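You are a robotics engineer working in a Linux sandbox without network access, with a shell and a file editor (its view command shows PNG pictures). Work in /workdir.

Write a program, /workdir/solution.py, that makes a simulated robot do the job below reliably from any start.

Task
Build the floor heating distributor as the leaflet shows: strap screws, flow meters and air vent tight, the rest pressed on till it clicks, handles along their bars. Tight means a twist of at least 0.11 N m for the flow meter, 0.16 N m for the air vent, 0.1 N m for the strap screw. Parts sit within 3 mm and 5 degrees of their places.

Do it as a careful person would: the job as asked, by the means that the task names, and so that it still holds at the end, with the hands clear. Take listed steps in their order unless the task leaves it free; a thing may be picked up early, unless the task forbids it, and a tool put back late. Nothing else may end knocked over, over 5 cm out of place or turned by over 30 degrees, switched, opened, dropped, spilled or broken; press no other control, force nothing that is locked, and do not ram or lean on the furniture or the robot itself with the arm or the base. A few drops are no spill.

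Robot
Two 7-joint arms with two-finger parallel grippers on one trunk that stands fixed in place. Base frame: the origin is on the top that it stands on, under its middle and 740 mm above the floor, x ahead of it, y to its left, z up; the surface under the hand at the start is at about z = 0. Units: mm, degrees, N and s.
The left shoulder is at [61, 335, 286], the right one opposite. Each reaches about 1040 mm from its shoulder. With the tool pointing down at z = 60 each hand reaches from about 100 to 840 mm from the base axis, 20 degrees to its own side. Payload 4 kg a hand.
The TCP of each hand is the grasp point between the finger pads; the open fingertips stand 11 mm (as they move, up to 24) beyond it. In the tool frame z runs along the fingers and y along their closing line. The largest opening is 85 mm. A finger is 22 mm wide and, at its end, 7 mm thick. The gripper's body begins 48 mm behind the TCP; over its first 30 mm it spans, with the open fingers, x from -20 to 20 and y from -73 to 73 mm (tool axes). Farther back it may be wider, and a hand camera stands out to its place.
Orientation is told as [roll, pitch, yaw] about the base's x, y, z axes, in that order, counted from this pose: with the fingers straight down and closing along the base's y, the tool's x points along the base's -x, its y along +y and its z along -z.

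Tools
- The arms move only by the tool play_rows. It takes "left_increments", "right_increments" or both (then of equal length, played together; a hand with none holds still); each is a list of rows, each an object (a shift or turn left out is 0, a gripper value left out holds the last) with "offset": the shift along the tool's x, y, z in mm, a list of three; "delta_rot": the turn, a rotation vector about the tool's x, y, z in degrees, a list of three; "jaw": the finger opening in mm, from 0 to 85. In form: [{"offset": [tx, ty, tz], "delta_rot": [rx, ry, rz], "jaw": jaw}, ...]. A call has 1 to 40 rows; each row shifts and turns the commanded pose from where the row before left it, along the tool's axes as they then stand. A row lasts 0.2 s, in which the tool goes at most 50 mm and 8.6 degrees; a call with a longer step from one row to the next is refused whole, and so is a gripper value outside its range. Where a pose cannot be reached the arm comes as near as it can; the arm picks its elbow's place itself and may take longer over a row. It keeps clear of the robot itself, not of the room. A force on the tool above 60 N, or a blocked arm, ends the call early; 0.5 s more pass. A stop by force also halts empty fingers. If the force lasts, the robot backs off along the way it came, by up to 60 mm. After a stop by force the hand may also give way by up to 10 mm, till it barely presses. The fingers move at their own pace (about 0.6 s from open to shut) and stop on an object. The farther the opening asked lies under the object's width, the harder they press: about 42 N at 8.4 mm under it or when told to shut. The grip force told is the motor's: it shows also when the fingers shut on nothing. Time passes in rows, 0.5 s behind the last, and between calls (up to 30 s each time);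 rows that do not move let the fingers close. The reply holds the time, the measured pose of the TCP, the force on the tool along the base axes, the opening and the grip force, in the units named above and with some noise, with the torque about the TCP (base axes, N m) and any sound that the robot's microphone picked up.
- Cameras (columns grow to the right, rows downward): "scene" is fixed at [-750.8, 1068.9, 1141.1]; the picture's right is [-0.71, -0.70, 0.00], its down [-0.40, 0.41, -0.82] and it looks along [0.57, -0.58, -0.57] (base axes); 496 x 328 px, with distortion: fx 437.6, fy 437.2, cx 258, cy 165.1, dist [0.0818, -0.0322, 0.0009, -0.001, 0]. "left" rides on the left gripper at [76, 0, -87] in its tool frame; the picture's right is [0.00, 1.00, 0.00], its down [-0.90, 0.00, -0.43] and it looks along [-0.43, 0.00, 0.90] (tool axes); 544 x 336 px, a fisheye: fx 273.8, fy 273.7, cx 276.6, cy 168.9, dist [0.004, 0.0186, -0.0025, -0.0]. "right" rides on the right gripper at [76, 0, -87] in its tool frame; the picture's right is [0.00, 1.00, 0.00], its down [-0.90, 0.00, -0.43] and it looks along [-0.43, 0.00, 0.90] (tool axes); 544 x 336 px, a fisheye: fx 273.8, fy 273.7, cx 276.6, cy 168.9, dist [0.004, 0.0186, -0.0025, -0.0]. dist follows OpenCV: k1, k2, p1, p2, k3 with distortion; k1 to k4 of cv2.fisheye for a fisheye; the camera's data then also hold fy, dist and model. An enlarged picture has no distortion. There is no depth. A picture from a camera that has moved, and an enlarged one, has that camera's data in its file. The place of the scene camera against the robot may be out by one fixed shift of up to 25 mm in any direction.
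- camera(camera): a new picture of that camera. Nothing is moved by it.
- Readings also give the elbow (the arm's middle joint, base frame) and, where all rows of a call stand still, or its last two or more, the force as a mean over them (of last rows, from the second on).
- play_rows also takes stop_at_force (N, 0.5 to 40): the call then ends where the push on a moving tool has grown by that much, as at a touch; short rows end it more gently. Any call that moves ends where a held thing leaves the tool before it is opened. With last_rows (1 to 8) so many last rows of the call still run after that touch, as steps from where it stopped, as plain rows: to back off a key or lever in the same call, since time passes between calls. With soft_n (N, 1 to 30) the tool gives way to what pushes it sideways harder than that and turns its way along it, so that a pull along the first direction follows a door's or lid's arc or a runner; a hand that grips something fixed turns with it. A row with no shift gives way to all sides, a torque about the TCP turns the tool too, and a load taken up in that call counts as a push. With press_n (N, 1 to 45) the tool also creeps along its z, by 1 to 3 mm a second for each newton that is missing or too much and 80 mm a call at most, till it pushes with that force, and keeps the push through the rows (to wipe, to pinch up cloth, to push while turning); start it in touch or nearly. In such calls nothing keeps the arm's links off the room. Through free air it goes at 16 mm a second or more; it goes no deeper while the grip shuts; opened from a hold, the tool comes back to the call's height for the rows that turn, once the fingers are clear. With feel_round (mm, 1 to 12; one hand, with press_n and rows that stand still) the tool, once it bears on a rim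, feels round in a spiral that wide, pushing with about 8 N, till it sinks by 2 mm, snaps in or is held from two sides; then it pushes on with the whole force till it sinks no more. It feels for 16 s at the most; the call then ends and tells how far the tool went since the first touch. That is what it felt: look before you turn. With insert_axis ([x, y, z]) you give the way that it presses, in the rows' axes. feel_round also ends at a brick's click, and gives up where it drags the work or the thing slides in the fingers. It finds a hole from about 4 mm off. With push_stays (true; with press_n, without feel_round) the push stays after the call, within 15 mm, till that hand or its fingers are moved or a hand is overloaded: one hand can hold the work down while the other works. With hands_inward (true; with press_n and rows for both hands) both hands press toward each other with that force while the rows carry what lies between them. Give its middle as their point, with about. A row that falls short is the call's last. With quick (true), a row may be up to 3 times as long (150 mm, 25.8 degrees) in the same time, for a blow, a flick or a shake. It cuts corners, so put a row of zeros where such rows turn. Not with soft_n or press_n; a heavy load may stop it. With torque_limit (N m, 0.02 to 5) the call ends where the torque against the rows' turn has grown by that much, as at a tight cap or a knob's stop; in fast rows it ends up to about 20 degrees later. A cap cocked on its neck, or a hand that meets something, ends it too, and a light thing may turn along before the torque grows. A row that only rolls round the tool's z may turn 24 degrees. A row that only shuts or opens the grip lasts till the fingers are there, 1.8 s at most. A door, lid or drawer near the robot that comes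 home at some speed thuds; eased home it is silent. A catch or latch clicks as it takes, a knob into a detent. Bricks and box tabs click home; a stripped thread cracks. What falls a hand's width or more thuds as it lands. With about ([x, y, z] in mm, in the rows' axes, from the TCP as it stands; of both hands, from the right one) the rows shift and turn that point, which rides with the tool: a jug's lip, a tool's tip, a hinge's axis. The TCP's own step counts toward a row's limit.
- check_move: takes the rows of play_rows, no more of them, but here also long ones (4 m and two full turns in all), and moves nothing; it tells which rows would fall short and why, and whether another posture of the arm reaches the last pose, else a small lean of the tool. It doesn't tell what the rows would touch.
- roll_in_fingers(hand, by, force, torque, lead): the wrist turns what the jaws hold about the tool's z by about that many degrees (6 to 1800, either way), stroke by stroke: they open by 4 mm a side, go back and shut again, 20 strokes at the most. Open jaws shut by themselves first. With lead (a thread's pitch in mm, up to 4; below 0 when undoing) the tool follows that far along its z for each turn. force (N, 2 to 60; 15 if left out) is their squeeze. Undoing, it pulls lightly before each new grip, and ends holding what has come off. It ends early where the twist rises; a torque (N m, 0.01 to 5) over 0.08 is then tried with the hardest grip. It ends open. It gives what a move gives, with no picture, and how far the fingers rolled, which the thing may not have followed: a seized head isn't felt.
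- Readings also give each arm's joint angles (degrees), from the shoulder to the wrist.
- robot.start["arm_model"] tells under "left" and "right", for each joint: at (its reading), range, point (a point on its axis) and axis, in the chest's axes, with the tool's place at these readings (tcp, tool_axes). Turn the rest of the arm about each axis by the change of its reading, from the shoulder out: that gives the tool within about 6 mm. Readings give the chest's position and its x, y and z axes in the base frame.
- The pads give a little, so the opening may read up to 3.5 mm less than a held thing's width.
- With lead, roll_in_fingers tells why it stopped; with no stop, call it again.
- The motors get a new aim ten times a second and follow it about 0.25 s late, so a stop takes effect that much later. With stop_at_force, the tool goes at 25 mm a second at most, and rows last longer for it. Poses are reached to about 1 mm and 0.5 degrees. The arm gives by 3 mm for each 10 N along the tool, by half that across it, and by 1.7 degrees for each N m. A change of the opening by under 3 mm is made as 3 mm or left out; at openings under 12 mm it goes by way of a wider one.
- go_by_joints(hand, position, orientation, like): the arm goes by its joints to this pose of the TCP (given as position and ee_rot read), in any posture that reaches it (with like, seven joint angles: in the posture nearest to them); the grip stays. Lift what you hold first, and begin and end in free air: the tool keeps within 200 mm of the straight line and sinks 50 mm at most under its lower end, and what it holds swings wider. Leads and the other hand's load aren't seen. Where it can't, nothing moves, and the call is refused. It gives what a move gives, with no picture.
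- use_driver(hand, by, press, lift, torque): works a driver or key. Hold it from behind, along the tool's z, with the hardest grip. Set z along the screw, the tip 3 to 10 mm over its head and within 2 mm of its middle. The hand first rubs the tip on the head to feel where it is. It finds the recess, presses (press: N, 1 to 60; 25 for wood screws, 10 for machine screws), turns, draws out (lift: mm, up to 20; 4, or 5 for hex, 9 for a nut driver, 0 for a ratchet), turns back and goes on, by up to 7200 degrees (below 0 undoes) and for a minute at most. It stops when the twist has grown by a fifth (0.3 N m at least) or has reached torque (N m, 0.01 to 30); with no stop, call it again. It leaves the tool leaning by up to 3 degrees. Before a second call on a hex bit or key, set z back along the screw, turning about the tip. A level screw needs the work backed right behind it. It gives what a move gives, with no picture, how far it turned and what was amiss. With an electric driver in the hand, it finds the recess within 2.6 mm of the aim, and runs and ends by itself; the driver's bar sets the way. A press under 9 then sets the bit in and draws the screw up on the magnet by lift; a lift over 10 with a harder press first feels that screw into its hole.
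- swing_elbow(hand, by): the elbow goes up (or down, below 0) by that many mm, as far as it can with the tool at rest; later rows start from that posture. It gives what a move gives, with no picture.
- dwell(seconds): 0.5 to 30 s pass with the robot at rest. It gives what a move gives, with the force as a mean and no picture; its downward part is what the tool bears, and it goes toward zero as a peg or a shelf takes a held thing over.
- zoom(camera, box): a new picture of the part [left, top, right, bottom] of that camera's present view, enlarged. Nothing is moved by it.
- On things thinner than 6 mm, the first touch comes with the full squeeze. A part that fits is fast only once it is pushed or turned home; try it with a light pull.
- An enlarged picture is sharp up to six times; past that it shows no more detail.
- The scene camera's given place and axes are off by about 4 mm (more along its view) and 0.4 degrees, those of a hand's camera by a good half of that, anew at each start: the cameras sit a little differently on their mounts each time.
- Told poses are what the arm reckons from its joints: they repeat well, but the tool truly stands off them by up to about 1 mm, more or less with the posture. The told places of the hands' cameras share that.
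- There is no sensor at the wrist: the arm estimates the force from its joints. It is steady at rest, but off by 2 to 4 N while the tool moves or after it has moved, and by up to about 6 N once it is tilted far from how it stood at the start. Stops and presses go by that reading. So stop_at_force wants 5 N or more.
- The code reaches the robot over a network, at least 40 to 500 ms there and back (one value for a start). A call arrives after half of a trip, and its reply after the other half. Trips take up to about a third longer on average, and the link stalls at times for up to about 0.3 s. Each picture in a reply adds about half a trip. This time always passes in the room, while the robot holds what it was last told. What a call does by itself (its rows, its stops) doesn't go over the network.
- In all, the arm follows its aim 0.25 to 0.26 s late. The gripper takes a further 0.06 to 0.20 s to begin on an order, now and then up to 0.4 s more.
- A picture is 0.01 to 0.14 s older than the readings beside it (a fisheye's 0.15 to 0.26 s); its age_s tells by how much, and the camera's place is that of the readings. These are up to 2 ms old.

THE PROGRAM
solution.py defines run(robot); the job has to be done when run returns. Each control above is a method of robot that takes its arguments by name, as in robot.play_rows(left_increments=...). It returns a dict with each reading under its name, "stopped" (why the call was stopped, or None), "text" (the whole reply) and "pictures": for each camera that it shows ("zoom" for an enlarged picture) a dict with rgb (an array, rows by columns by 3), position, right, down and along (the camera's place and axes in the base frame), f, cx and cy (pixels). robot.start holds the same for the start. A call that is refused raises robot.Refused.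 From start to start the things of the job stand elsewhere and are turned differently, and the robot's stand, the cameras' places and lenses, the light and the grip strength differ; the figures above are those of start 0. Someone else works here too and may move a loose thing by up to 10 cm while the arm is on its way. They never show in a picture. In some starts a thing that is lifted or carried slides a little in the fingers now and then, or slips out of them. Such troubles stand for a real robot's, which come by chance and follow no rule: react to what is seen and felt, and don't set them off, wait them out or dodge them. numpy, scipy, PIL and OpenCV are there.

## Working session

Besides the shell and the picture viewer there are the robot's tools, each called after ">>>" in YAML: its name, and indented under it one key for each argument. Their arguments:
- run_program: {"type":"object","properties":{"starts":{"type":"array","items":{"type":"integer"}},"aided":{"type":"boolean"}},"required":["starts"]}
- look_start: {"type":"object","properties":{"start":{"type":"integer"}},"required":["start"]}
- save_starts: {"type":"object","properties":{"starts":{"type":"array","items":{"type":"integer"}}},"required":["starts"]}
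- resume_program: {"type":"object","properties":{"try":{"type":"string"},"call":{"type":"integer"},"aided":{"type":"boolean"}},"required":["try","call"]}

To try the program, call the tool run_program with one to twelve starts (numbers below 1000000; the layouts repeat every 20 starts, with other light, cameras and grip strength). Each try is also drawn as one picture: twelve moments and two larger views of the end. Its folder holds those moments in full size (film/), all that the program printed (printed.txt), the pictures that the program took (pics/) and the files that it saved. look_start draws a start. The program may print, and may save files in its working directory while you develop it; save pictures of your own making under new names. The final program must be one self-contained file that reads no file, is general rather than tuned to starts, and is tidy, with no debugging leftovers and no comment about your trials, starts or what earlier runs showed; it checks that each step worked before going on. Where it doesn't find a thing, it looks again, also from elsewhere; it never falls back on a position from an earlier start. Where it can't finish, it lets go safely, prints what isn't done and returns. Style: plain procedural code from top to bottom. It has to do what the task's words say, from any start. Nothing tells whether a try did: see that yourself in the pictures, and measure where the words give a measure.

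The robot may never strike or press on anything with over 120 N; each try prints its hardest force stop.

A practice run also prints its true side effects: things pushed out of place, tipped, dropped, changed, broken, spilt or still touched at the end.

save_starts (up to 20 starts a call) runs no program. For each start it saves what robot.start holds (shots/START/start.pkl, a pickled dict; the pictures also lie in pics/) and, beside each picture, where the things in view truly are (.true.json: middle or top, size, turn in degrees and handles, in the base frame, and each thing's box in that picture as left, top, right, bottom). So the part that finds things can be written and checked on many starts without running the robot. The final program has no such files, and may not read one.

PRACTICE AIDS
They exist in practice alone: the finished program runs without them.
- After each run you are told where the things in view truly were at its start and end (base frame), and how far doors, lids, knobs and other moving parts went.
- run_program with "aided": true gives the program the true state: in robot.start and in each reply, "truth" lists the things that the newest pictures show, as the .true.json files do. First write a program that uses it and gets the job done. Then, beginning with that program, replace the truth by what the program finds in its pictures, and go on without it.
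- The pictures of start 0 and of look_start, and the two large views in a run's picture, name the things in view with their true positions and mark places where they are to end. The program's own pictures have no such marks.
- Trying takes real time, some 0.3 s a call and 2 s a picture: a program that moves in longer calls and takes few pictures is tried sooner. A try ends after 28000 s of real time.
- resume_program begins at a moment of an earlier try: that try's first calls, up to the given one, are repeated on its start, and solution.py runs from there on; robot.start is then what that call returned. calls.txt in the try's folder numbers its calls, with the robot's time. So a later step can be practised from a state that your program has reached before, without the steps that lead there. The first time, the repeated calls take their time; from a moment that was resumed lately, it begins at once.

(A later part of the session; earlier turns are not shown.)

```bash
cd /workdir && cat src/a0_head* src/a_geom* src/a1_parts* src/a2_hand*
```

```text
"""Builds the floor heating distributor of the leaflet with two arms.

The parts are found by laying their known shapes on the hand cameras' pictures. Each is picked up, handed over to
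the other hand where it has to be turned upright, set on its seat, and pressed or screwed home.
"""
import functools
import itertools

import cv2
import numpy as np
import scipy.fft
from scipy.spatial import ConvexHull, cKDTree
from scipy.spatial.transform import Rotation

X, Y, Z = np.eye(3)
HANDS = ('left', 'right')
SIDE = {'left': 1, 'right': -1}
OTHER = {'left': 'right', 'right': 'left'}
UPPER_ARM, FOREARM, WRIST = 421.0, 314.5, 309.5
STATE = {}


class Trouble(Exception):
    """A step did not work out."""


# ---------------------------------------------------------------- poses (4 x 4 matrices, mm)

def unit(v):
    return v / np.maximum(np.linalg.norm(v, axis=-1, keepdims=True), 1e-9)


def shift(x=0.0, y=0.0, z=0.0):
    pose = np.eye(4)
    pose[:3, 3] = x, y, z
    return pose


def turn(axis, degrees):
    pose = np.eye(4)
    pose[:3, :3] = Rotation.from_rotvec(np.multiply(axis, degrees), degrees=True).as_matrix()
    return pose


def frame(origin, z, y):
    """The pose with this z axis and with its y axis as near to the given one as can be."""
    pose = shift(*origin)
    pose[:3, 2] = unit(np.array(z, float))
    pose[:3, 0] = unit(np.cross(y, z))
    pose[:3, 1] = np.cross(pose[:3, 2], pose[:3, 0])
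    return pose


def apply(pose, points):
    return np.asarray(points, float) @ pose[:3, :3].T + pose[:3, 3]


def inverse(pose):
    return np.linalg.inv(pose)


def rotvec(matrix):
    return Rotation.from_matrix(matrix[:3, :3]).as_rotvec(degrees=True)


def angle_between(a, b):
    return np.degrees(np.arccos(np.clip(unit(a) @ unit(b), -1, 1)))


def heading(v):
    return np.degrees(np.arctan2(v[1], v[0]))


def wrap(degrees, period=360):
    return (degrees + period / 2) % period - period / 2


# ---------------------------------------------------------------- shapes, as lists of convex pieces

def piece(points, colour):
    """A convex piece: its corners, its planes, and its edges with the normals of the two faces."""
    points = np.asarray(points, float)
    hull = ConvexHull(points)
    edges = []
    for face, corners in enumerate(hull.simplices):
        for k, other in enumerate(hull.neighbors[face]):
            normals = hull.equations[[face, other], :3]
            if face < other and normals[0] @ normals[1] < 0.9999:
                edges.append([*points[np.delete(corners, k)], *normals])
    return {'corners': points[hull.vertices], 'planes': np.unique(hull.equations.round(5), axis=0),
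            'faces': points[hull.simplices], 'edges': np.array(edges), 'colour': colour}


def box(xs, ys, zs, colour, bevel=None):
    """A box; a bevel (inset, rise) adds a narrowing top."""
    points = list(itertools.product(xs, ys, zs))
    if bevel:
        inset = np.array([bevel[0], -bevel[0]])
        points += itertools.product(np.sort(xs) + inset, np.sort(ys) + inset, [max(zs) + bevel[1]])
    return piece(points, colour)


def lathe(profile, colour, sides=24, at=np.eye(4)):
    """A body turned about z from (z, radius) pairs; six sides make a hexagon."""
    angles = np.arange(sides) * 2 * np.pi / sides
    return piece(apply(at, [(r * np.cos(a), r * np.sin(a), z) for z, r in profile for a in angles]), colour)


def disc(radius, z, colour, at=np.eye(4)):
    return lathe([(z - 0.02, radius), (z + 0.02, radius)], colour, at=at)


def corners_of(shape):
    return np.concatenate([p['corners'] for p in shape])


def skin(shape, spacing):
    """Points all over a shape's surface."""
    points = []
    for a, b, c in np.concatenate([p['faces'] for p in shape]):
        u, v = (np.linspace(0, 1, int(np.linalg.norm(side) / spacing * 1.5) + 2) for side in (b - a, c - a))
        u, v = (g.reshape(-1, 1) for g in np.meshgrid(u, v))
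        points.append(a + u * (b - a) + (1 - u) * v * (c - a))
    points = np.concatenate(points)
    return np.r_[corners_of(shape), points[np.unique((points / spacing).round(), axis=0, return_index=True)[1]]]


def cast(shape, starts, rays):
    """How far along each ray the shape begins, and with which piece; infinity and -1 for a ray that misses."""
    nearest, which = np.full(len(rays), np.inf), np.full(len(rays), -1)
    for k, p in enumerate(shape):
        slope = rays @ p['planes'][:, :3].T
        cross = -(starts @ p['planes'][:, :3].T + p['planes'][:, 3] + 0.01) / np.where(slope == 0, 1e-9, slope)
        enter, leave = np.where(slope < 0, cross, 0).max(1), np.where(slope >= 0, cross, np.inf).min(1)
        hit = (enter < leave) & (enter < nearest)
        nearest[hit], which[hit] = enter[hit], k
    return nearest, which


def hidden(shape, points, eye):
    """Which of the points a shape hides from the eye (all in the shape's frame)."""
    return cast(shape, eye, unit(points - eye))[0] < np.linalg.norm(points - eye, axis=1) - 0.25


def outline(shape, eye, spacing):
    """Points on the edges that the eye sees, with the edges' directions (in the shape's frame)."""
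    a, b, n1, n2 = np.concatenate([p['edges'] for p in shape]).transpose(1, 0, 2)
    view = unit(eye - (a + b) / 2)
    face1, face2 = (n1 * view).sum(1), (n2 * view).sum(1)
    crease = ((n1 * n2).sum(1) < 0.87) & (np.minimum(face1, face2) > 0.12)
    keep = crease | ((face1 > 0) != (face2 > 0))
    a, b = a[keep], b[keep]
    ends = np.r_[0, np.cumsum(np.linalg.norm(b - a, axis=1))]
    along = np.arange(spacing / 2, ends[-1], spacing)
    k = np.searchsorted(ends, along) - 1
    way = unit(b - a)[k]
    points = a[k] + way * (along - ends[k])[:, None]
    seen = ~hidden(shape, points, eye)
    return points[seen], way[seen]


# ---------------------------------------------------------------- the parts, each in its own frame (z up as fitted)

def plate_shape():
    shape = [box((-95, 95), (-170, 170), (0, 12), 'plate')]
    for y in (-92, 92):
        shape += [box((-78, 78), (y - 8, y + 8), (12, 42), 'steel'), disc(2.9, 74.6, 'black', shift(0, y, 0)),
                  box((-14, 14), (y - 9.4, y + 9.4), (42, 74.6), 'steel')]
        for s in (-1, 1):
            shape += [box((s * 14, s * 34.3), (y - 8, y + 8), (42, 70.4), 'steel', (2.8, 3.3)),
                      box((s * 69.6, s * 78), (y - 8, y + 8), (42, 57.4), 'steel', (2.8, 3.3)),
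                      box((-14, 14), (y + s * 9.6, y + s * 15.6), (66, 77.9), 'steel', (1.7, 2.1))]
    return shape


def bar_shape(label, port):
    """The origin is in the middle of the section at the middle port; the ball valve is toward -x."""
    section = [(sy * y, sz * z) for sy in (-1, 1) for sz in (-1, 1) for y, z in ((17, 15), (16, 16))]
    level = turn(Y, 90) @ turn(Z, 30)
    shape = [piece([(x, y, z) for x in (-121, 145) for y, z in section], 'steel'),
             lathe([(16, 6.7), (24.8, 6.7), (26, 5.5)], 'brass', at=shift(128)),
             lathe([(0, 9), (25, 9)], 'steel', at=shift(-142)),
             box((-145.8, -138.2), (-3.8, 3.8), (25, 31.2), 'brass', (1.2, 1.8)),
             lathe([(-130, 19), (-121, 19)], 'brass', 6, level), lathe([(-154, 16), (-130, 16)], 'steel', at=level),
             lathe([(-164, 19), (-154, 19)], 'steel', 6, level)]
    for s in (-1, 1):
        shape += [box((s * 79.8, s * 82.8), (-20, 20), (-19.4, 14.5), 'steel'),
                  box((-72, 72), (s * 16.8, s * 17.1), (-4, 4), label)]
    for x in (-50, 0, 50):
        shape += [lathe(port, 'brass', at=shift(x)), lathe([(-39.2, 10.4), (-16, 10.4)], 'brass', at=shift(x))]
    return shape


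def handle_shape(colour):
    wing = ((8.9, 3.3), (26.5, 8.4), (26.5, 21), (15, 21), (8.9, 14))
    return [box((-8.9, 8.9), (-8.9, 8.9), (0, 14), colour)] + [
        piece([(s * x, y, z) for x, z in wing for y in (-3, 3)], colour) for s in (-1, 1)]


SHAPES = {
    'plate': plate_shape(),
    'flow bar': bar_shape('red', [(16, 6), (25.3, 6), (26.5, 4.8)]),
    'return bar': bar_shape('blue', [(16, 14.7), (23.8, 14.7), (25, 13.5)]),
    'strap': [box((-9, 9), (-73, 73), (10.7, 14.9), 'steel'), disc(3.35, 14.9, 'any')] + [
        box((-9, 9), (s * 69.7, s * 73), (0, 10.7), 'steel') for s in (-1, 1)],
    'screw': [lathe([(0, 2.2), (1, 2.9), (16, 2.9)], 'dull'), lathe([(16, 5.4), (19, 5.4), (20, 4.3)], 'steel'),
              disc(3.15, 20, 'any')],
    'flow meter': [lathe([(0, 12.7), (12.2, 12.7)], 'brass', 6, turn(Z, 30)),
                   lathe([(12.2, 10), (24, 10), (27, 7.6)], 'black'), lathe([(27, 7.5), (58, 7.5), (61, 5)], 'white'),
                   lathe([(51, 7.6), (54, 7.6)], 'red')],
    'lock ring': [lathe([(0, 14.6), (15, 14.6)], 'red'), disc(11.2, 15, 'any'), disc(11.2, 0, 'any')],
    'actuator': [lathe([(0, 19), (11, 19)], 'steel'), lathe([(11, 20), (42.7, 20), (48, 17)], 'white'),
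                 lathe([(48, 11), (52, 11)], 'blue')],
    'thermometer': [lathe([(0, 12.5), (12, 12.5)], 'black'), lathe([(12, 20), (26.5, 20)], 'steel'),
                    disc(18.7, 26.5, 'white')],
    'air vent': [lathe([(0, 14), (12, 14)], 'brass', 6, turn(Z, 30)), lathe([(12, 16), (43, 16), (47, 13.2)], 'brass'),
                 lathe([(47, 3.5), (53, 3.5)], 'brass')],
    'cap': [lathe([(0, 6.5), (14, 6.5)], 'black')],
    'red handle': handle_shape('red'),
    'blue handle': handle_shape('blue'),
    'leaflet': [piece([(x, y, z) for x, z in ((0, 0), (151, 266), (160, 266), (160, 0)) for y in (-210, 210)], 'steel')],
    'cradle': [box((-102, 102), (-20, 20), (0, 6), 'wood')] + [
        box((s * 88, s * 102), (-21, 21), (0, 29), 'wood') for s in (-1, 1)],
    'block': [box((-14, 14), (-45, 45), (0, 16), 'wood')] + [disc(2.8, 16, 'any', shift(0, y)) for y in (-25, 25)],
    'driver': [lathe([(0, 11), (4, 15), (14, 16)], 'brass'), lathe([(14, 16), (76, 15)], 'black'),
               lathe([(76, 13), (96, 13), (102, 7)], 'brass'), lathe([(102, 3), (204, 3)], 'steel')],
    'unseen': [box((-100, 800), (-800, 800), (0, 90), 'any'), box((490, 800), (-420, 420), (0, 280), 'any')],
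}

# How each thing can rest, the usual way first: its turn from upright, and the turn about the vertical after which
# it looks the same.
ON_ITS_SIDE, UPRIGHT = (turn(Y, 90), 360), (np.eye(4), 0)
BAR_RESTS = [(turn(X, roll), 360) for roll in (0, 90, -90)]
HANDLE_RESTS = [(np.eye(4), 180), (turn(X, 180), 180), (turn(X, 90), 360)]
RESTS = {
    'plate': [(np.eye(4), 180)], 'cradle': [(np.eye(4), 180)], 'block': [(np.eye(4), 180)],
    'driver': [(turn(Y, 92), 360)],
    'flow bar': BAR_RESTS, 'return bar': BAR_RESTS, 'red handle': HANDLE_RESTS, 'blue handle': HANDLE_RESTS,
    'strap': [(np.eye(4), 180), (turn(Y, 180), 180), ON_ITS_SIDE],
    'screw': [(turn(Y, 79), 360), (turn(Y, 180), 0)],
    'flow meter': [(turn(Y, 96), 360), UPRIGHT],
    'lock ring': [UPRIGHT, (turn(Y, 90), 180)],
    'actuator': [ON_ITS_SIDE, UPRIGHT, (turn(Y, 180), 0)],
    'thermometer': [UPRIGHT, (turn(Y, 180), 0), ON_ITS_SIDE, (turn(Y, 58), 360)],
    'air vent': [ON_ITS_SIDE, UPRIGHT],
    'cap': [UPRIGHT, (turn(Y, 90), 180)],
}
COUNTS = {'flow bar': 1, 'return bar': 1, 'strap': 2, 'screw': 2, 'flow meter': 3, 'lock ring': 3, 'actuator': 3,
          'thermometer': 1, 'air vent': 1, 'cap': 1, 'red handle': 1, 'blue handle': 1}
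SPINS = {**dict.fromkeys(COUNTS, 15), 'flow bar': 360, 'return bar': 360, 'strap': 180, 'red handle': 180,
         'blue handle': 180}
SKINS = {kind: skin(SHAPES[kind], 4) for kind in COUNTS}
MIDDLES = {kind: (corners_of(shape).min(0) + corners_of(shape).max(0)) / 2 for kind, shape in SHAPES.items()}
LENGTHS = {kind: np.ptp(corners_of(shape), axis=0).max() for kind, shape in SHAPES.items()}


def middle_of(thing):
    return apply(thing['pose'], MIDDLES[thing['kind']])


def rested(kind, turned, x=0.0, y=0.0, ground=0.0):
    """The pose of a thing that is turned so, has its middle over (x, y) and rests on the ground."""
    pose = turned @ shift(*-MIDDLES[kind])
    return shift(x, y, ground - apply(pose, corners_of(SHAPES[kind]))[:, 2].min()) @ pose


def resting_up(kind, wish):
    """Of the directions in a thing that can point up when it rests, the one nearest to a wished one."""
    ups = [turn(Z, spin)[:3, :3] @ turned[2, :3] for turned, _ in RESTS[kind] for spin in range(0, 360, SPINS[kind])]
    return max(ups, key=lambda up: up @ wish)


def tipped(a, b, most=180):
    """The least turn that takes one direction to another, or at most that many degrees toward it."""
    return turn(unit(np.cross(a, b)), min(angle_between(a, b), most))


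# ---------------------------------------------------------------- the gripper, in the tool's frame

DOWN = np.diag([-1.0, 1.0, -1.0, 1.0])
CAMERA = frame([76, 0, -87], [-0.4305, 0, 0.9026], [-0.9026, 0, -0.4305])
PALM = [box((-19.5, 19.5), (-42, 42), (-100, -48), 'black'), lathe([(-360, 47), (-150, 47), (-100, 39)], 'black', 12),
        box((-54, -34), (-20, 20), (-119, -83), 'black'), box((38, 96), (-13, 13), (-120, -83), 'black'),
        box((30, 72), (-45, 45), (-160, -134), 'white')]


def fingertip(opening):
    """How far the fingertips stand beyond the TCP."""
    return np.interp(opening, [20, 30, 40, 50, 60, 70, 85], [24.2, 23.6, 22.7, 21.0, 19.1, 16.5, 11.3])


@functools.cache
def finger_shape(opening):
    half, tip = opening / 2, fingertip(opening)
    links = [(14, half, tip - 37.5), (14, half + 13.5, tip - 37.5), (14, half + 26 + opening / 13, tip - 46),
             (19.5, 68, -58), (19.5, 69, -92), (19.5, 12, -92), (19.5, 12, -50)]
    return [part for s in (-1, 1) for part in (
        box((-11, 11), (s * half, s * (half + 7)), (tip - 37.5, tip), 'black'),
        box((-8, 8), (s * (half + 7), s * (half + 13)), (tip - 37.5, tip - 6), 'black'),
        piece([(side * x, s * y, z) for side in (-1, 1) for x, y, z in links], 'black'))]


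@functools.cache
def gripper_skin(opening):
    fingers = finger_shape(opening)
    return np.r_[skin(fingers[:2] + fingers[3:5], 3.5), skin(fingers[2::3] + PALM[:1], 8), skin(PALM[1:], 14)]
```

```bash
cd /workdir && cat src/b_fit.py src/c_arm.py src/d_move.py
```

```text
# ---------------------------------------------------------------- pictures and fitting shapes to them

def project(view, points):
    """Pixels of base-frame points in an enlarged picture."""
    q = apply(inverse(view['pose']), points)
    return view['centre'] + view['f'] * q[..., :2] / np.maximum(q[..., 2:], 1.0)


def on_plane(view, pixels, z):
    """Where the rays through these pixels meet the level z."""
    rays = np.c_[(np.atleast_2d(pixels) - view['centre']) / view['f'], np.ones(len(np.atleast_2d(pixels)))]
    rays = rays @ view['pose'][:3, :3].T
    eye = view['pose'][:3, 3]
    return eye + rays * ((z - eye[2]) / np.minimum(rays[:, 2], -0.05))[:, None]


def sample(image, pixels):
    """The image's values at pixels of any array shape."""
    count = pixels.size // 2
    grid = np.resize(pixels.astype(np.float32), (count // 512 + 1, 512, 2))
    values = cv2.remap(image, grid, None, cv2.INTER_LINEAR).reshape(-1, *image.shape[2:])
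    return values[:count].reshape(pixels.shape[:-1] + image.shape[2:])


def colour_planes(rgb):
    """The logarithms of brightness and of two colour ratios."""
    r, g, b = cv2.split(cv2.log(cv2.GaussianBlur(rgb.astype(np.float32), (0, 0), 1.1) + 14))
    return cv2.merge([(r + g + b) / 3, r - g, g - b])


def plane_gradients(rgb):
    """Gradients along a picture's two axes; colour counts more than shade."""
    planes = colour_planes(rgb) * np.float32([1, 1.8, 1.8])
    return [cv2.Sobel(planes, -1, dx, 1 - dx, scale=0.125) for dx in (1, 0)]


def remembered(work):
    """Keeps what is worked out from a view, though only for the last few pictures, to spare memory."""
    kept = []

    def fetch(view):
        if not any(view['rgb'] is rgb for rgb, _ in kept):
            kept[:] = kept[-2:] + [(view['rgb'], work(view))]
        return next(value for rgb, value in kept if view['rgb'] is rgb)
    return fetch


@remembered
def gradients(view):
    return plane_gradients(view['rgb'])


def edge_search(view, shape, pose, reach, count):
    """For points on the shape's outline: the picture's strongest edges across it, within reach (mm)."""
    eye = apply(inverse(pose), view['pose'][:3, 3])
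    corners = corners_of(shape)
    scale = view['f'] / np.linalg.norm(corners.mean(0) - eye)
    points, way = outline(shape, eye, max(2.5 / scale, np.ptp(corners, axis=0).sum() * 4 / count))
    points, way = apply(pose, points), way @ pose[:3, :3].T
    pixels = project(view, points)
    tangent = project(view, points + 0.1 * way) - pixels
    free = (sample(view['free'], pixels) > 0) & (np.linalg.norm(tangent, axis=1) > 0.02 * scale)
    for screen, place in view.get('screens', ()):
        free &= ~hidden(screen, apply(inverse(place), points), apply(inverse(place), view['pose'][:3, 3]))
    points, pixels, tangent = points[free], pixels[free], unit(tangent[free])
    normal = tangent[:, ::-1] * [1, -1]
    steps = np.arange(-int(reach * scale) - 3, int(reach * scale) + 4)
    line = pixels[:, None] + steps[:, None] * normal[:, None]
    gx, gy = (sample(g, line) for g in gradients(view))
    across = np.linalg.norm(gx * normal[:, None, :1] + gy * normal[:, None, 1:], axis=2)
    along = np.linalg.norm(gx * tangent[:, None, :1] + gy * tangent[:, None, 1:], axis=2)
    before, here, after = across[:, :-2], across[:, 1:-1], across[:, 2:]
    power = np.maximum(here - 1.5 * along[:, 1:-1], 0) * (here >= before) * (here > after)
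    offset = steps[1:-1] + 0.5 * (before - after) / np.minimum(before - 2 * here + after, -1e-6)
    best = np.argsort(-power, axis=1)[:, :5]
    power, offset = np.take_along_axis(power, best, 1), np.take_along_axis(offset, best, 1)
    return {'points': points, 'pixels': pixels, 'normal': normal, 'scale': scale,
            'offset': np.clip(offset, steps[0], steps[-1]), 'strength': power ** 2 / (power ** 2 + 0.035 ** 2)}


def twisted(pivot, twist):
    """The base-frame motion that shifts by twist[:3] and turns by twist[3:] (degrees) in the pivot's frame."""
    return pivot @ shift(*twist[:3]) @ turn(twist[3:], 1) @ inverse(pivot)


def solve_edges(found, slopes, reach, stiffness, strain=0.0):
    """The change of the unknowns that lays most outline points on edges, sought with a narrowing window.

    Springs of the given stiffness, stretched by strain already, hold the unknowns back."""
    offset = np.concatenate([f['offset'] / f['scale'] for f in found])
    strength = np.concatenate([f['strength'] for f in found])
    pixel = np.concatenate([np.full(len(f['offset']), 1 / f['scale']) for f in found])
    slopes = np.concatenate(slopes)
    change = np.zeros(slopes.shape[1])
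    for width in reach * np.geomspace(0.6, 0.15, 9):
        miss = offset - (slopes @ change)[:, None]
        pull = strength * np.exp(-0.5 * (miss / np.maximum(width, 0.8 * pixel)[:, None]) ** 2)
        pull /= pull.sum(1, keepdims=True) + 0.25
        normal_matrix = slopes.T @ (slopes * pull.sum(1)[:, None]) + np.diag(stiffness)
        change += np.linalg.solve(normal_matrix, slopes.T @ (pull * miss).sum(1) - stiffness * (strain + change))
    return change


def edge_slopes(view, found, motions):
    """How far (mm) each small motion carries the outline points across their edges."""
    return np.stack([((project(view, apply(m, found['points'])) - found['pixels']) * found['normal']).sum(1)
                     for m in motions], axis=1) / found['scale']


def edge_score(found):
    """The share of outline points that lie on an edge."""
    hits = [(f['strength'] * (np.abs(f['offset']) < max(1.6, 0.45 * f['scale']))).max(1, initial=0) for f in found]
    return np.concatenate(hits).sum() / max(sum(map(len, hits)), 20)


def fit(views, shape, pose, free, reaches=(4, 2, 1), axes=np.eye(4), count=400, spread=(4, 14)):
    """Moves a shape till its outline lies on the views' edges; returns its pose and the score.

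    free lists what may change: 0 to 2 are shifts along, 3 to 5 turns about the given axes. spread tells
    how far the pose is likely to be off, in mm and in degrees."""
    stiffness, strain = np.where(np.array(free) < 3, *spread) ** -2.0, 0.0
    for reach in reaches:
        pivot = shift(*apply(pose, corners_of(shape).mean(0)))
        pivot[:3, :3] = axes[:3, :3]
        motions = [twisted(pivot, 0.1 * np.eye(6)[k]) for k in free]
        found = [edge_search(view, shape, pose, reach, count) for view in views]
        slopes = [10 * edge_slopes(view, f, motions) for view, f in zip(views, found)]
        twist = np.zeros(6)
        twist[list(free)] = solve_edges(found, slopes, reach, stiffness, strain)
        pose, strain = twisted(pivot, twist) @ pose, strain + twist[list(free)]
    return pose, edge_score([edge_search(view, shape, pose, 0.6, count) for view in views])


# ---------------------------------------------------------------- the arms' kinematics

def arm_pose(hand, joints):
    """The tool's pose at these joint angles, and each joint's point and axis."""
    model = STATE['model'][hand]
    pose, points, axes = shift(*STATE['chest']), [], []
    for point, axis, angle in zip(model['point'], model['axis'], np.radians(joints - model['at'])):
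        points.append(pose[:3, :3] @ point + pose[:3, 3])
        axes.append(pose[:3, :3] @ axis)
        step = np.eye(4)
        step[:3, :3] = cv2.Rodrigues(axis * angle)[0]
        step[:3, 3] = point - step[:3, :3] @ point
        pose = pose @ step
    return pose @ model['tool'], np.array(points), np.array(axes)


def follow(hand, joints, goal, steps=3, weights=np.ones(7)):
    """The joint angles that reach the goal with the least change, or None."""
    for _ in range(steps):
        pose, points, axes = arm_pose(hand, joints)
        error = np.r_[(goal[:3, 3] - pose[:3, 3]) / 300, cv2.Rodrigues(goal[:3, :3] @ pose[:3, :3].T)[0].ravel()]
        if np.linalg.norm(error) < 0.002:
            return joints
        jacobian = np.r_[np.cross(axes, pose[:3, 3] - points).T / 300, axes.T] * weights
        change = weights * (jacobian.T @ np.linalg.solve(jacobian @ jacobian.T + 1e-3 * np.eye(6), error))
        joints = joints + np.degrees(change) * min(1, 0.6 / np.abs(change).max())
    return joints if np.linalg.norm(error) < 0.02 else None


def joint_room(hand, joints):
    """Degrees left to the nearest joint limit; the elbow needs least."""
    low, high = STATE['model'][hand]['range'].T
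    return (np.minimum(joints - low, high - joints) * [1, 1, 1, 3, 1.5, 1.5, 0.7]).min()


def wrist_reach(hand, tool):
    """The way from the shoulder to the wrist."""
    return apply(tool, [0, 0, -WRIST]) - STATE['chest'] - STATE['model'][hand]['point'][1]


def postures(hand, goal):
    """Elbow-up postures that reach the goal clear of the joint limits, the plainest first."""
    reach = wrist_reach(hand, goal)
    span = np.linalg.norm(reach)
    if not 255 < span < 722:
        return
    elbow = 180 - np.degrees(np.arccos((UPPER_ARM ** 2 + FOREARM ** 2 - span ** 2) / (2 * UPPER_ARM * FOREARM)))
    lean = angle_between(reach, Z) - np.degrees(np.arcsin(FOREARM * np.sin(np.radians(elbow)) / span))
    for swivel, (roll, bend) in itertools.product((0, 35, -35), ((0, 50), (0, -50), (90, 50), (-90, 50))):
        joints = np.array([-SIDE[hand] * heading(reach), lean, swivel, elbow, roll, bend, 0.0])
        pose, _, axes = arm_pose(hand, joints)
        joints[6] = rotvec(goal @ inverse(pose)) @ axes[6]
        joints = follow(hand, joints, goal, 25, np.array([1, 1, 0, 1, 1, 1, 1.0]))
        if joints is not None:
            joints = wrap(joints)
            if joint_room(hand, joints) > 10 and abs(joints[4]) < 125 and abs(joints[1]) < 95:
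                yield joints


def between(start, goal, step=40.0, turn_step=8.0):
    """Poses along the straight way from one pose to another."""
    tip = np.cross(start[:3, 2], goal[:3, 2])
    tip = unit(tip) * angle_between(start[:3, 2], goal[:3, 2])
    spin = rotvec(inverse(turn(tip, 1) @ start) @ goal)[2]
    way = goal[:3, 3] - start[:3, 3]
    count = int(max(np.linalg.norm(way) / step, np.hypot(np.linalg.norm(tip), spin) / turn_step)) + 1
    poses = []
    for share in np.arange(1, count + 1) / count:
        poses.append(turn(tip, share) @ start @ turn(Z, spin * share))
        poses[-1][:3, 3] = start[:3, 3] + way * share
    return poses


def rehearse(hand, joints, poses, room=6):
    """The joint angles along these poses, or None where a joint would come near its limit."""
    least, track = min(room, joint_room(hand, joints) - 1), []
    for pose in poses:
        joints = follow(hand, joints, pose, 6)
        if joints is None or joint_room(hand, joints) < least:
            return None
        track.append(joints)
    return track


# ---------------------------------------------------------------- what stands in the way

MAP_CORNER, MAP_SIZE = np.array([-450, -1050]), np.array([1500, 2100])
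ROBOT_FEET = [lathe([(0, 51), (55, 51)], 'black', 16), box((-170, 77), (-29, 29), (85, 103), 'black')] + [
    lathe([(0, 50), (340, 50)], 'white', 12, shift(60, y)) for y in (-330, 330)]
ROBOT_POST = piece([(x, y, z) for x, z in ((30, 0), (30, 110), (-300, 900), (-450, 0)) for y in (-26, 26)], 'black')


def height_map(things):
    """The height of the highest thing over each square millimetre of the table."""
    heights = np.zeros(MAP_SIZE, np.float32)
    for shape, pose in [(ROBOT_FEET + [ROBOT_POST], np.eye(4))] + [(SHAPES[t['kind']], t['pose']) for t in things]:
        for p in shape:
            corners, planes = apply(pose, p['corners']), p['planes'] @ inverse(pose)
            cells = np.clip((corners[:, :2] - MAP_CORNER).round().astype(np.int32), 0, MAP_SIZE - 1)
            low, high = cells.min(0), cells.max(0) + 1
            inside = cv2.fillConvexPoly(np.zeros(high - low, np.uint8), cv2.convexHull((cells - low)[:, ::-1].copy()), 1)
            x, y = np.ogrid[low[0]:high[0], low[1]:high[1]]
            top = np.full(inside.shape, corners[:, 2].max())
            for a, b, c, d in planes[planes[:, 2] > 0.3]:
                top = np.minimum(top, -(a * (x + MAP_CORNER[0]) + b * (y + MAP_CORNER[1]) + d) / c)
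            heights[x, y] = np.maximum(heights[x, y], top * inside)
    return heights


def widened(heights, margin):
    """The map with everything grown sideways by a margin."""
    return cv2.dilate(heights, np.ones((2 * margin + 1,) * 2, np.uint8))


def airspace():
    """The map that a travelling hand has to stay above."""
    return widened(height_map(standing()), 14) + 14


def gap(heights, points):
    """How far the lowest of the points is above the map."""
    cells = np.clip((points[:, :2] - MAP_CORNER).round().astype(int), 0, MAP_SIZE - 1)
    return (points[:, 2] - heights[cells[:, 0], cells[:, 1]]).min()


def standing(but=None):
    """All known things that are in no hand."""
    return [t for t in STATE['things'] if t is not but and not any(t is held for held in STATE['held'].values())]


def load_skin(hand):
    """Points on a gripper and on what it holds, in the tool's frame."""
    held, points = STATE['held'][hand], gripper_skin(round(opening_of(hand)))
    return points if held is None else np.r_[points, apply(held['grasp'], SKINS[held['kind']])]


def skeleton(hand, joints):
    """Balls (x, y, z, radius) that fill an arm: ten in the upper arm, ten in the forearm, the rest in the hand."""
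    pose, points, _ = arm_pose(hand, joints)
    hand_balls = np.r_[np.linspace([0, 0, -280, 50], [0, 0, -100, 50], 6),
                       [[0, 40, -65, 40], [0, -40, -65, 40], [0, 35, -10, 35], [0, -35, -10, 35], [65, 0, -125, 50]]]
    held = STATE['held'][hand]
    if held and LENGTHS[held['kind']] > 100:
        hand_balls = np.r_[hand_balls, [[*p, 15] for p in apply(held['grasp'], SKINS[held['kind']][::25])]]
    links = np.r_[np.linspace(points[1], points[3], 10), np.linspace(points[3], points[5], 10)]
    return np.r_[np.c_[links, np.full(20, 55.0)], np.c_[apply(pose, hand_balls[:, :3]), hand_balls[:, 3]]]


def ball_gap(a, b):
    return (np.linalg.norm(a[:, None, :3] - b[:, :3], axis=2) - a[:, None, 3] - b[:, 3]).min()


def arms_clear(hand, joints, other_balls, room=25):
    """Whether a hand is clear of its own upper arm, and the whole arm of the other one."""
    balls = skeleton(hand, joints)
    return ball_gap(balls[22:], balls[:8]) > room - 20 and ball_gap(balls, other_balls) > room


def free_posture(hand, joints, heights, points):
    """Whether the hand is above the map and the arms are clear."""
    return (gap(heights, apply(arm_pose(hand, joints)[0], points)) > 0
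            and arms_clear(hand, joints, skeleton(OTHER[hand], joints_of(OTHER[hand]))))


# ---------------------------------------------------------------- moving the arms

def call(control, **arguments):
    """Uses one of the robot's controls and keeps its readings."""
    try:
        reply = getattr(STATE['robot'], control)(**arguments)
    except STATE['robot'].Refused as refusal:
        raise Trouble(f'{control} was refused: {refusal}') from None
    STATE['reading'] = {**STATE['reading'], **reply}
    STATE['snaps'] += any('heard' in line and ('snap' in line or 'click' in line) for line in reply['text'].splitlines())
    log_call(control, arguments, reply)  #dev
    return reply


def tool_of(hand):
    pose = shift(*STATE['reading'][hand + '_position'])
    pose[:3, :3] = Rotation.from_euler('xyz', STATE['reading'][hand + '_ee_rot'], degrees=True).as_matrix()
    return pose @ DOWN


def joints_of(hand):
    return np.array(STATE['reading'][hand + '_joint angles'], float)


def opening_of(hand):
    return float(np.clip(STATE['reading'][hand + '_grip_width'], 0, 85))


def miss(a, b):
    """How far apart two poses are, in mm or degrees, whichever is more."""
    return max(np.linalg.norm(a[:3, 3] - b[:3, 3]), np.linalg.norm(rotvec(inverse(a) @ b)))


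def play(hand, poses, jaw=None, **options):
    """Runs rows through these poses; the reply is that of the last call."""
    for first in range(0, len(poses), 40):
        rows = []
        for pose in poses[first:first + 40]:
            step = inverse(STATE['aim'][hand]) @ pose
            rows.append({'offset': step[:3, 3].tolist(), 'delta_rot': rotvec(step).tolist()})
            rows[-1].update({} if jaw is None else {'jaw': float(np.clip(jaw, 0, 85))})
            STATE['aim'][hand] = pose
        reply = call('play_rows', **{hand + '_increments': rows}, **options)
        if reply['stopped']:
            STATE['aim'][hand] = tool_of(hand)
            break
    return reply


def rest(hand, rows=2, **options):
    return play(hand, [STATE['aim'][hand]] * rows, **options)


def set_jaws(hand, opening):
    """Opens or shuts the fingers; returns the opening that they reach."""
    play(hand, [STATE['aim'][hand]], opening)
    return opening_of(hand)


def mind_stop(hand, reply):
    """Raises a trouble if a call was stopped, unless only because an empty hand came off something."""
    if reply['stopped'] and (STATE['held'][hand] or 'left the tool' not in reply['stopped']):
        raise Trouble(f'the {hand} hand was {reply["stopped"]}')


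def move(hand, goal, step=40.0, jaw=None, within=3.0):
    """Goes straight to a pose in free air, and corrects what the tool misses it by."""
    for attempt in range(5):
        mind_stop(hand, play(hand, between(STATE['aim'][hand], goal, step) + [goal], jaw))
        if miss(tool_of(hand), goal) < (within if attempt < 2 else 3):
            return
        STATE['aim'][hand] = tool_of(hand)
    log('short', hand, (tool_of(hand) - goal)[:3, 3].round(1), miss(tool_of(hand), goal), joints_of(hand), STATE['reading'][hand + '_ft_force'])  #dev
    raise Trouble(f'the {hand} hand fell short')


def lifted(hand, joints, by):
    """The posture with the tool that much higher, or None."""
    pose = arm_pose(hand, joints)[0]
    track = rehearse(hand, joints, between(pose, shift(z=by) @ pose))
    return track and track[-1]


def route(hand, last, heights):
    """Postures between which the arm can go by its joints, clear of everything; None if there are none."""
    first, points = joints_of(hand), load_skin(hand)
    ups = [[[]] + [[q] for by in (70, 180) if (q := lifted(hand, end, by)) is not None] for end in (first, last)]
    hubs = [[], [next(postures(hand, HUB[hand]))]]
    ways = [[first] + a + hub + b + [last] for hub in hubs for a in ups[0] for b in ups[1]]
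    for way in sorted(ways, key=lambda w: np.abs(np.diff(w, axis=0)).max(1).sum() + 25 * len(w)):
        track = np.concatenate([np.linspace(a, b, int(np.abs(b - a).max() / 3) + 2)[1:] for a, b in zip(way, way[1:])])
        if all(free_posture(hand, joints, heights, points) for joints in track):
            return way[1:]
    return None


def travel(hand, goal, posture=None):
    """Takes the tool to a pose in free air, by the joints and round all that stands in the way."""
    heights = airspace()
    back_out(hand, heights)
    ends = postures(hand, goal) if posture is None else [posture]
    way = next(filter(None, (route(hand, last, heights) for last in itertools.islice(ends, 3))), None)
    if way is None:
        raise Trouble(f'the {hand} hand has no free way')
    for last in way:
        first = joints_of(hand)
        steps = np.linspace(first, last, int(np.abs(last - first).max() / 65) + 2)[1:]
        for joints in steps:
            swing(hand, goal if last is way[-1] and np.allclose(joints, last) else arm_pose(hand, joints)[0], joints)
    if miss(tool_of(hand), goal) > 3:
        move(hand, goal)


def swing(hand, goal, joints):
    """One short leg of a journey."""
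    orientation = Rotation.from_matrix((goal @ DOWN)[:3, :3]).as_euler('xyz', degrees=True)
    try:
        reply = call('go_by_joints', hand=hand, position=goal[:3, 3].tolist(), orientation=orientation.tolist(),
                     like=joints.tolist())
    except Trouble:
        move(hand, goal)
        return
    STATE['aim'][hand] = tool_of(hand) if reply['stopped'] else goal
    mind_stop(hand, reply)


def back_out(hand, heights):
    """Raises the tool till it is clear of the map."""
    lack = -gap(heights, apply(tool_of(hand), load_skin(hand)))
    if -4 < lack < 150:
        move(hand, shift(z=lack + 10) @ STATE['aim'][hand])


HUB = {hand: shift(360, SIDE[hand] * 330, 360) @ turn(Z, 180) @ DOWN for hand in HANDS}
PARKED = {hand: shift(290, SIDE[hand] * 580, 330) @ turn(Z, 180 + SIDE[hand] * 47) @ DOWN for hand in HANDS}


@functools.cache
def parked_balls(hand):
    return skeleton(hand, next(postures(hand, PARKED[hand])))


def park(hand):
    if miss(tool_of(hand), PARKED[hand]) > 10:
        travel(hand, PARKED[hand])


def wake(robot):
    """Reads the start, and brings both hands up and apart."""
    start = robot.start
    STATE.update(robot=robot, reading=start, chest=np.array(start['chest position']), model={}, aim={}, snaps=0,
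                 held=dict.fromkeys(HANDS), mount={hand: np.eye(4) for hand in HANDS},
                 things=[{'kind': 'unseen', 'pose': np.eye(4)}])
    STATE['last seen'] = {}
    for hand in HANDS:
        model = {name: np.array(value, float) for name, value in start['arm_model'][hand].items()}
        model.update(axis=unit(model['axis']), tool=frame(model['tcp'], *model['tool_axes'][:0:-1]))
        STATE['model'][hand], STATE['aim'][hand] = model, tool_of(hand)
    for hand in sorted(HANDS, key=lambda h: -SIDE[h] * tool_of(h)[1, 3]):
        x, y, z = tool_of(hand)[:3, 3]
        move(hand, shift(380 - x, SIDE[hand] * max(0, 250 - SIDE[hand] * y), max(0, 330 - z)) @ tool_of(hand), jaw=85)
    for hand in HANDS:
        park(hand)
        parked_balls(hand)
```

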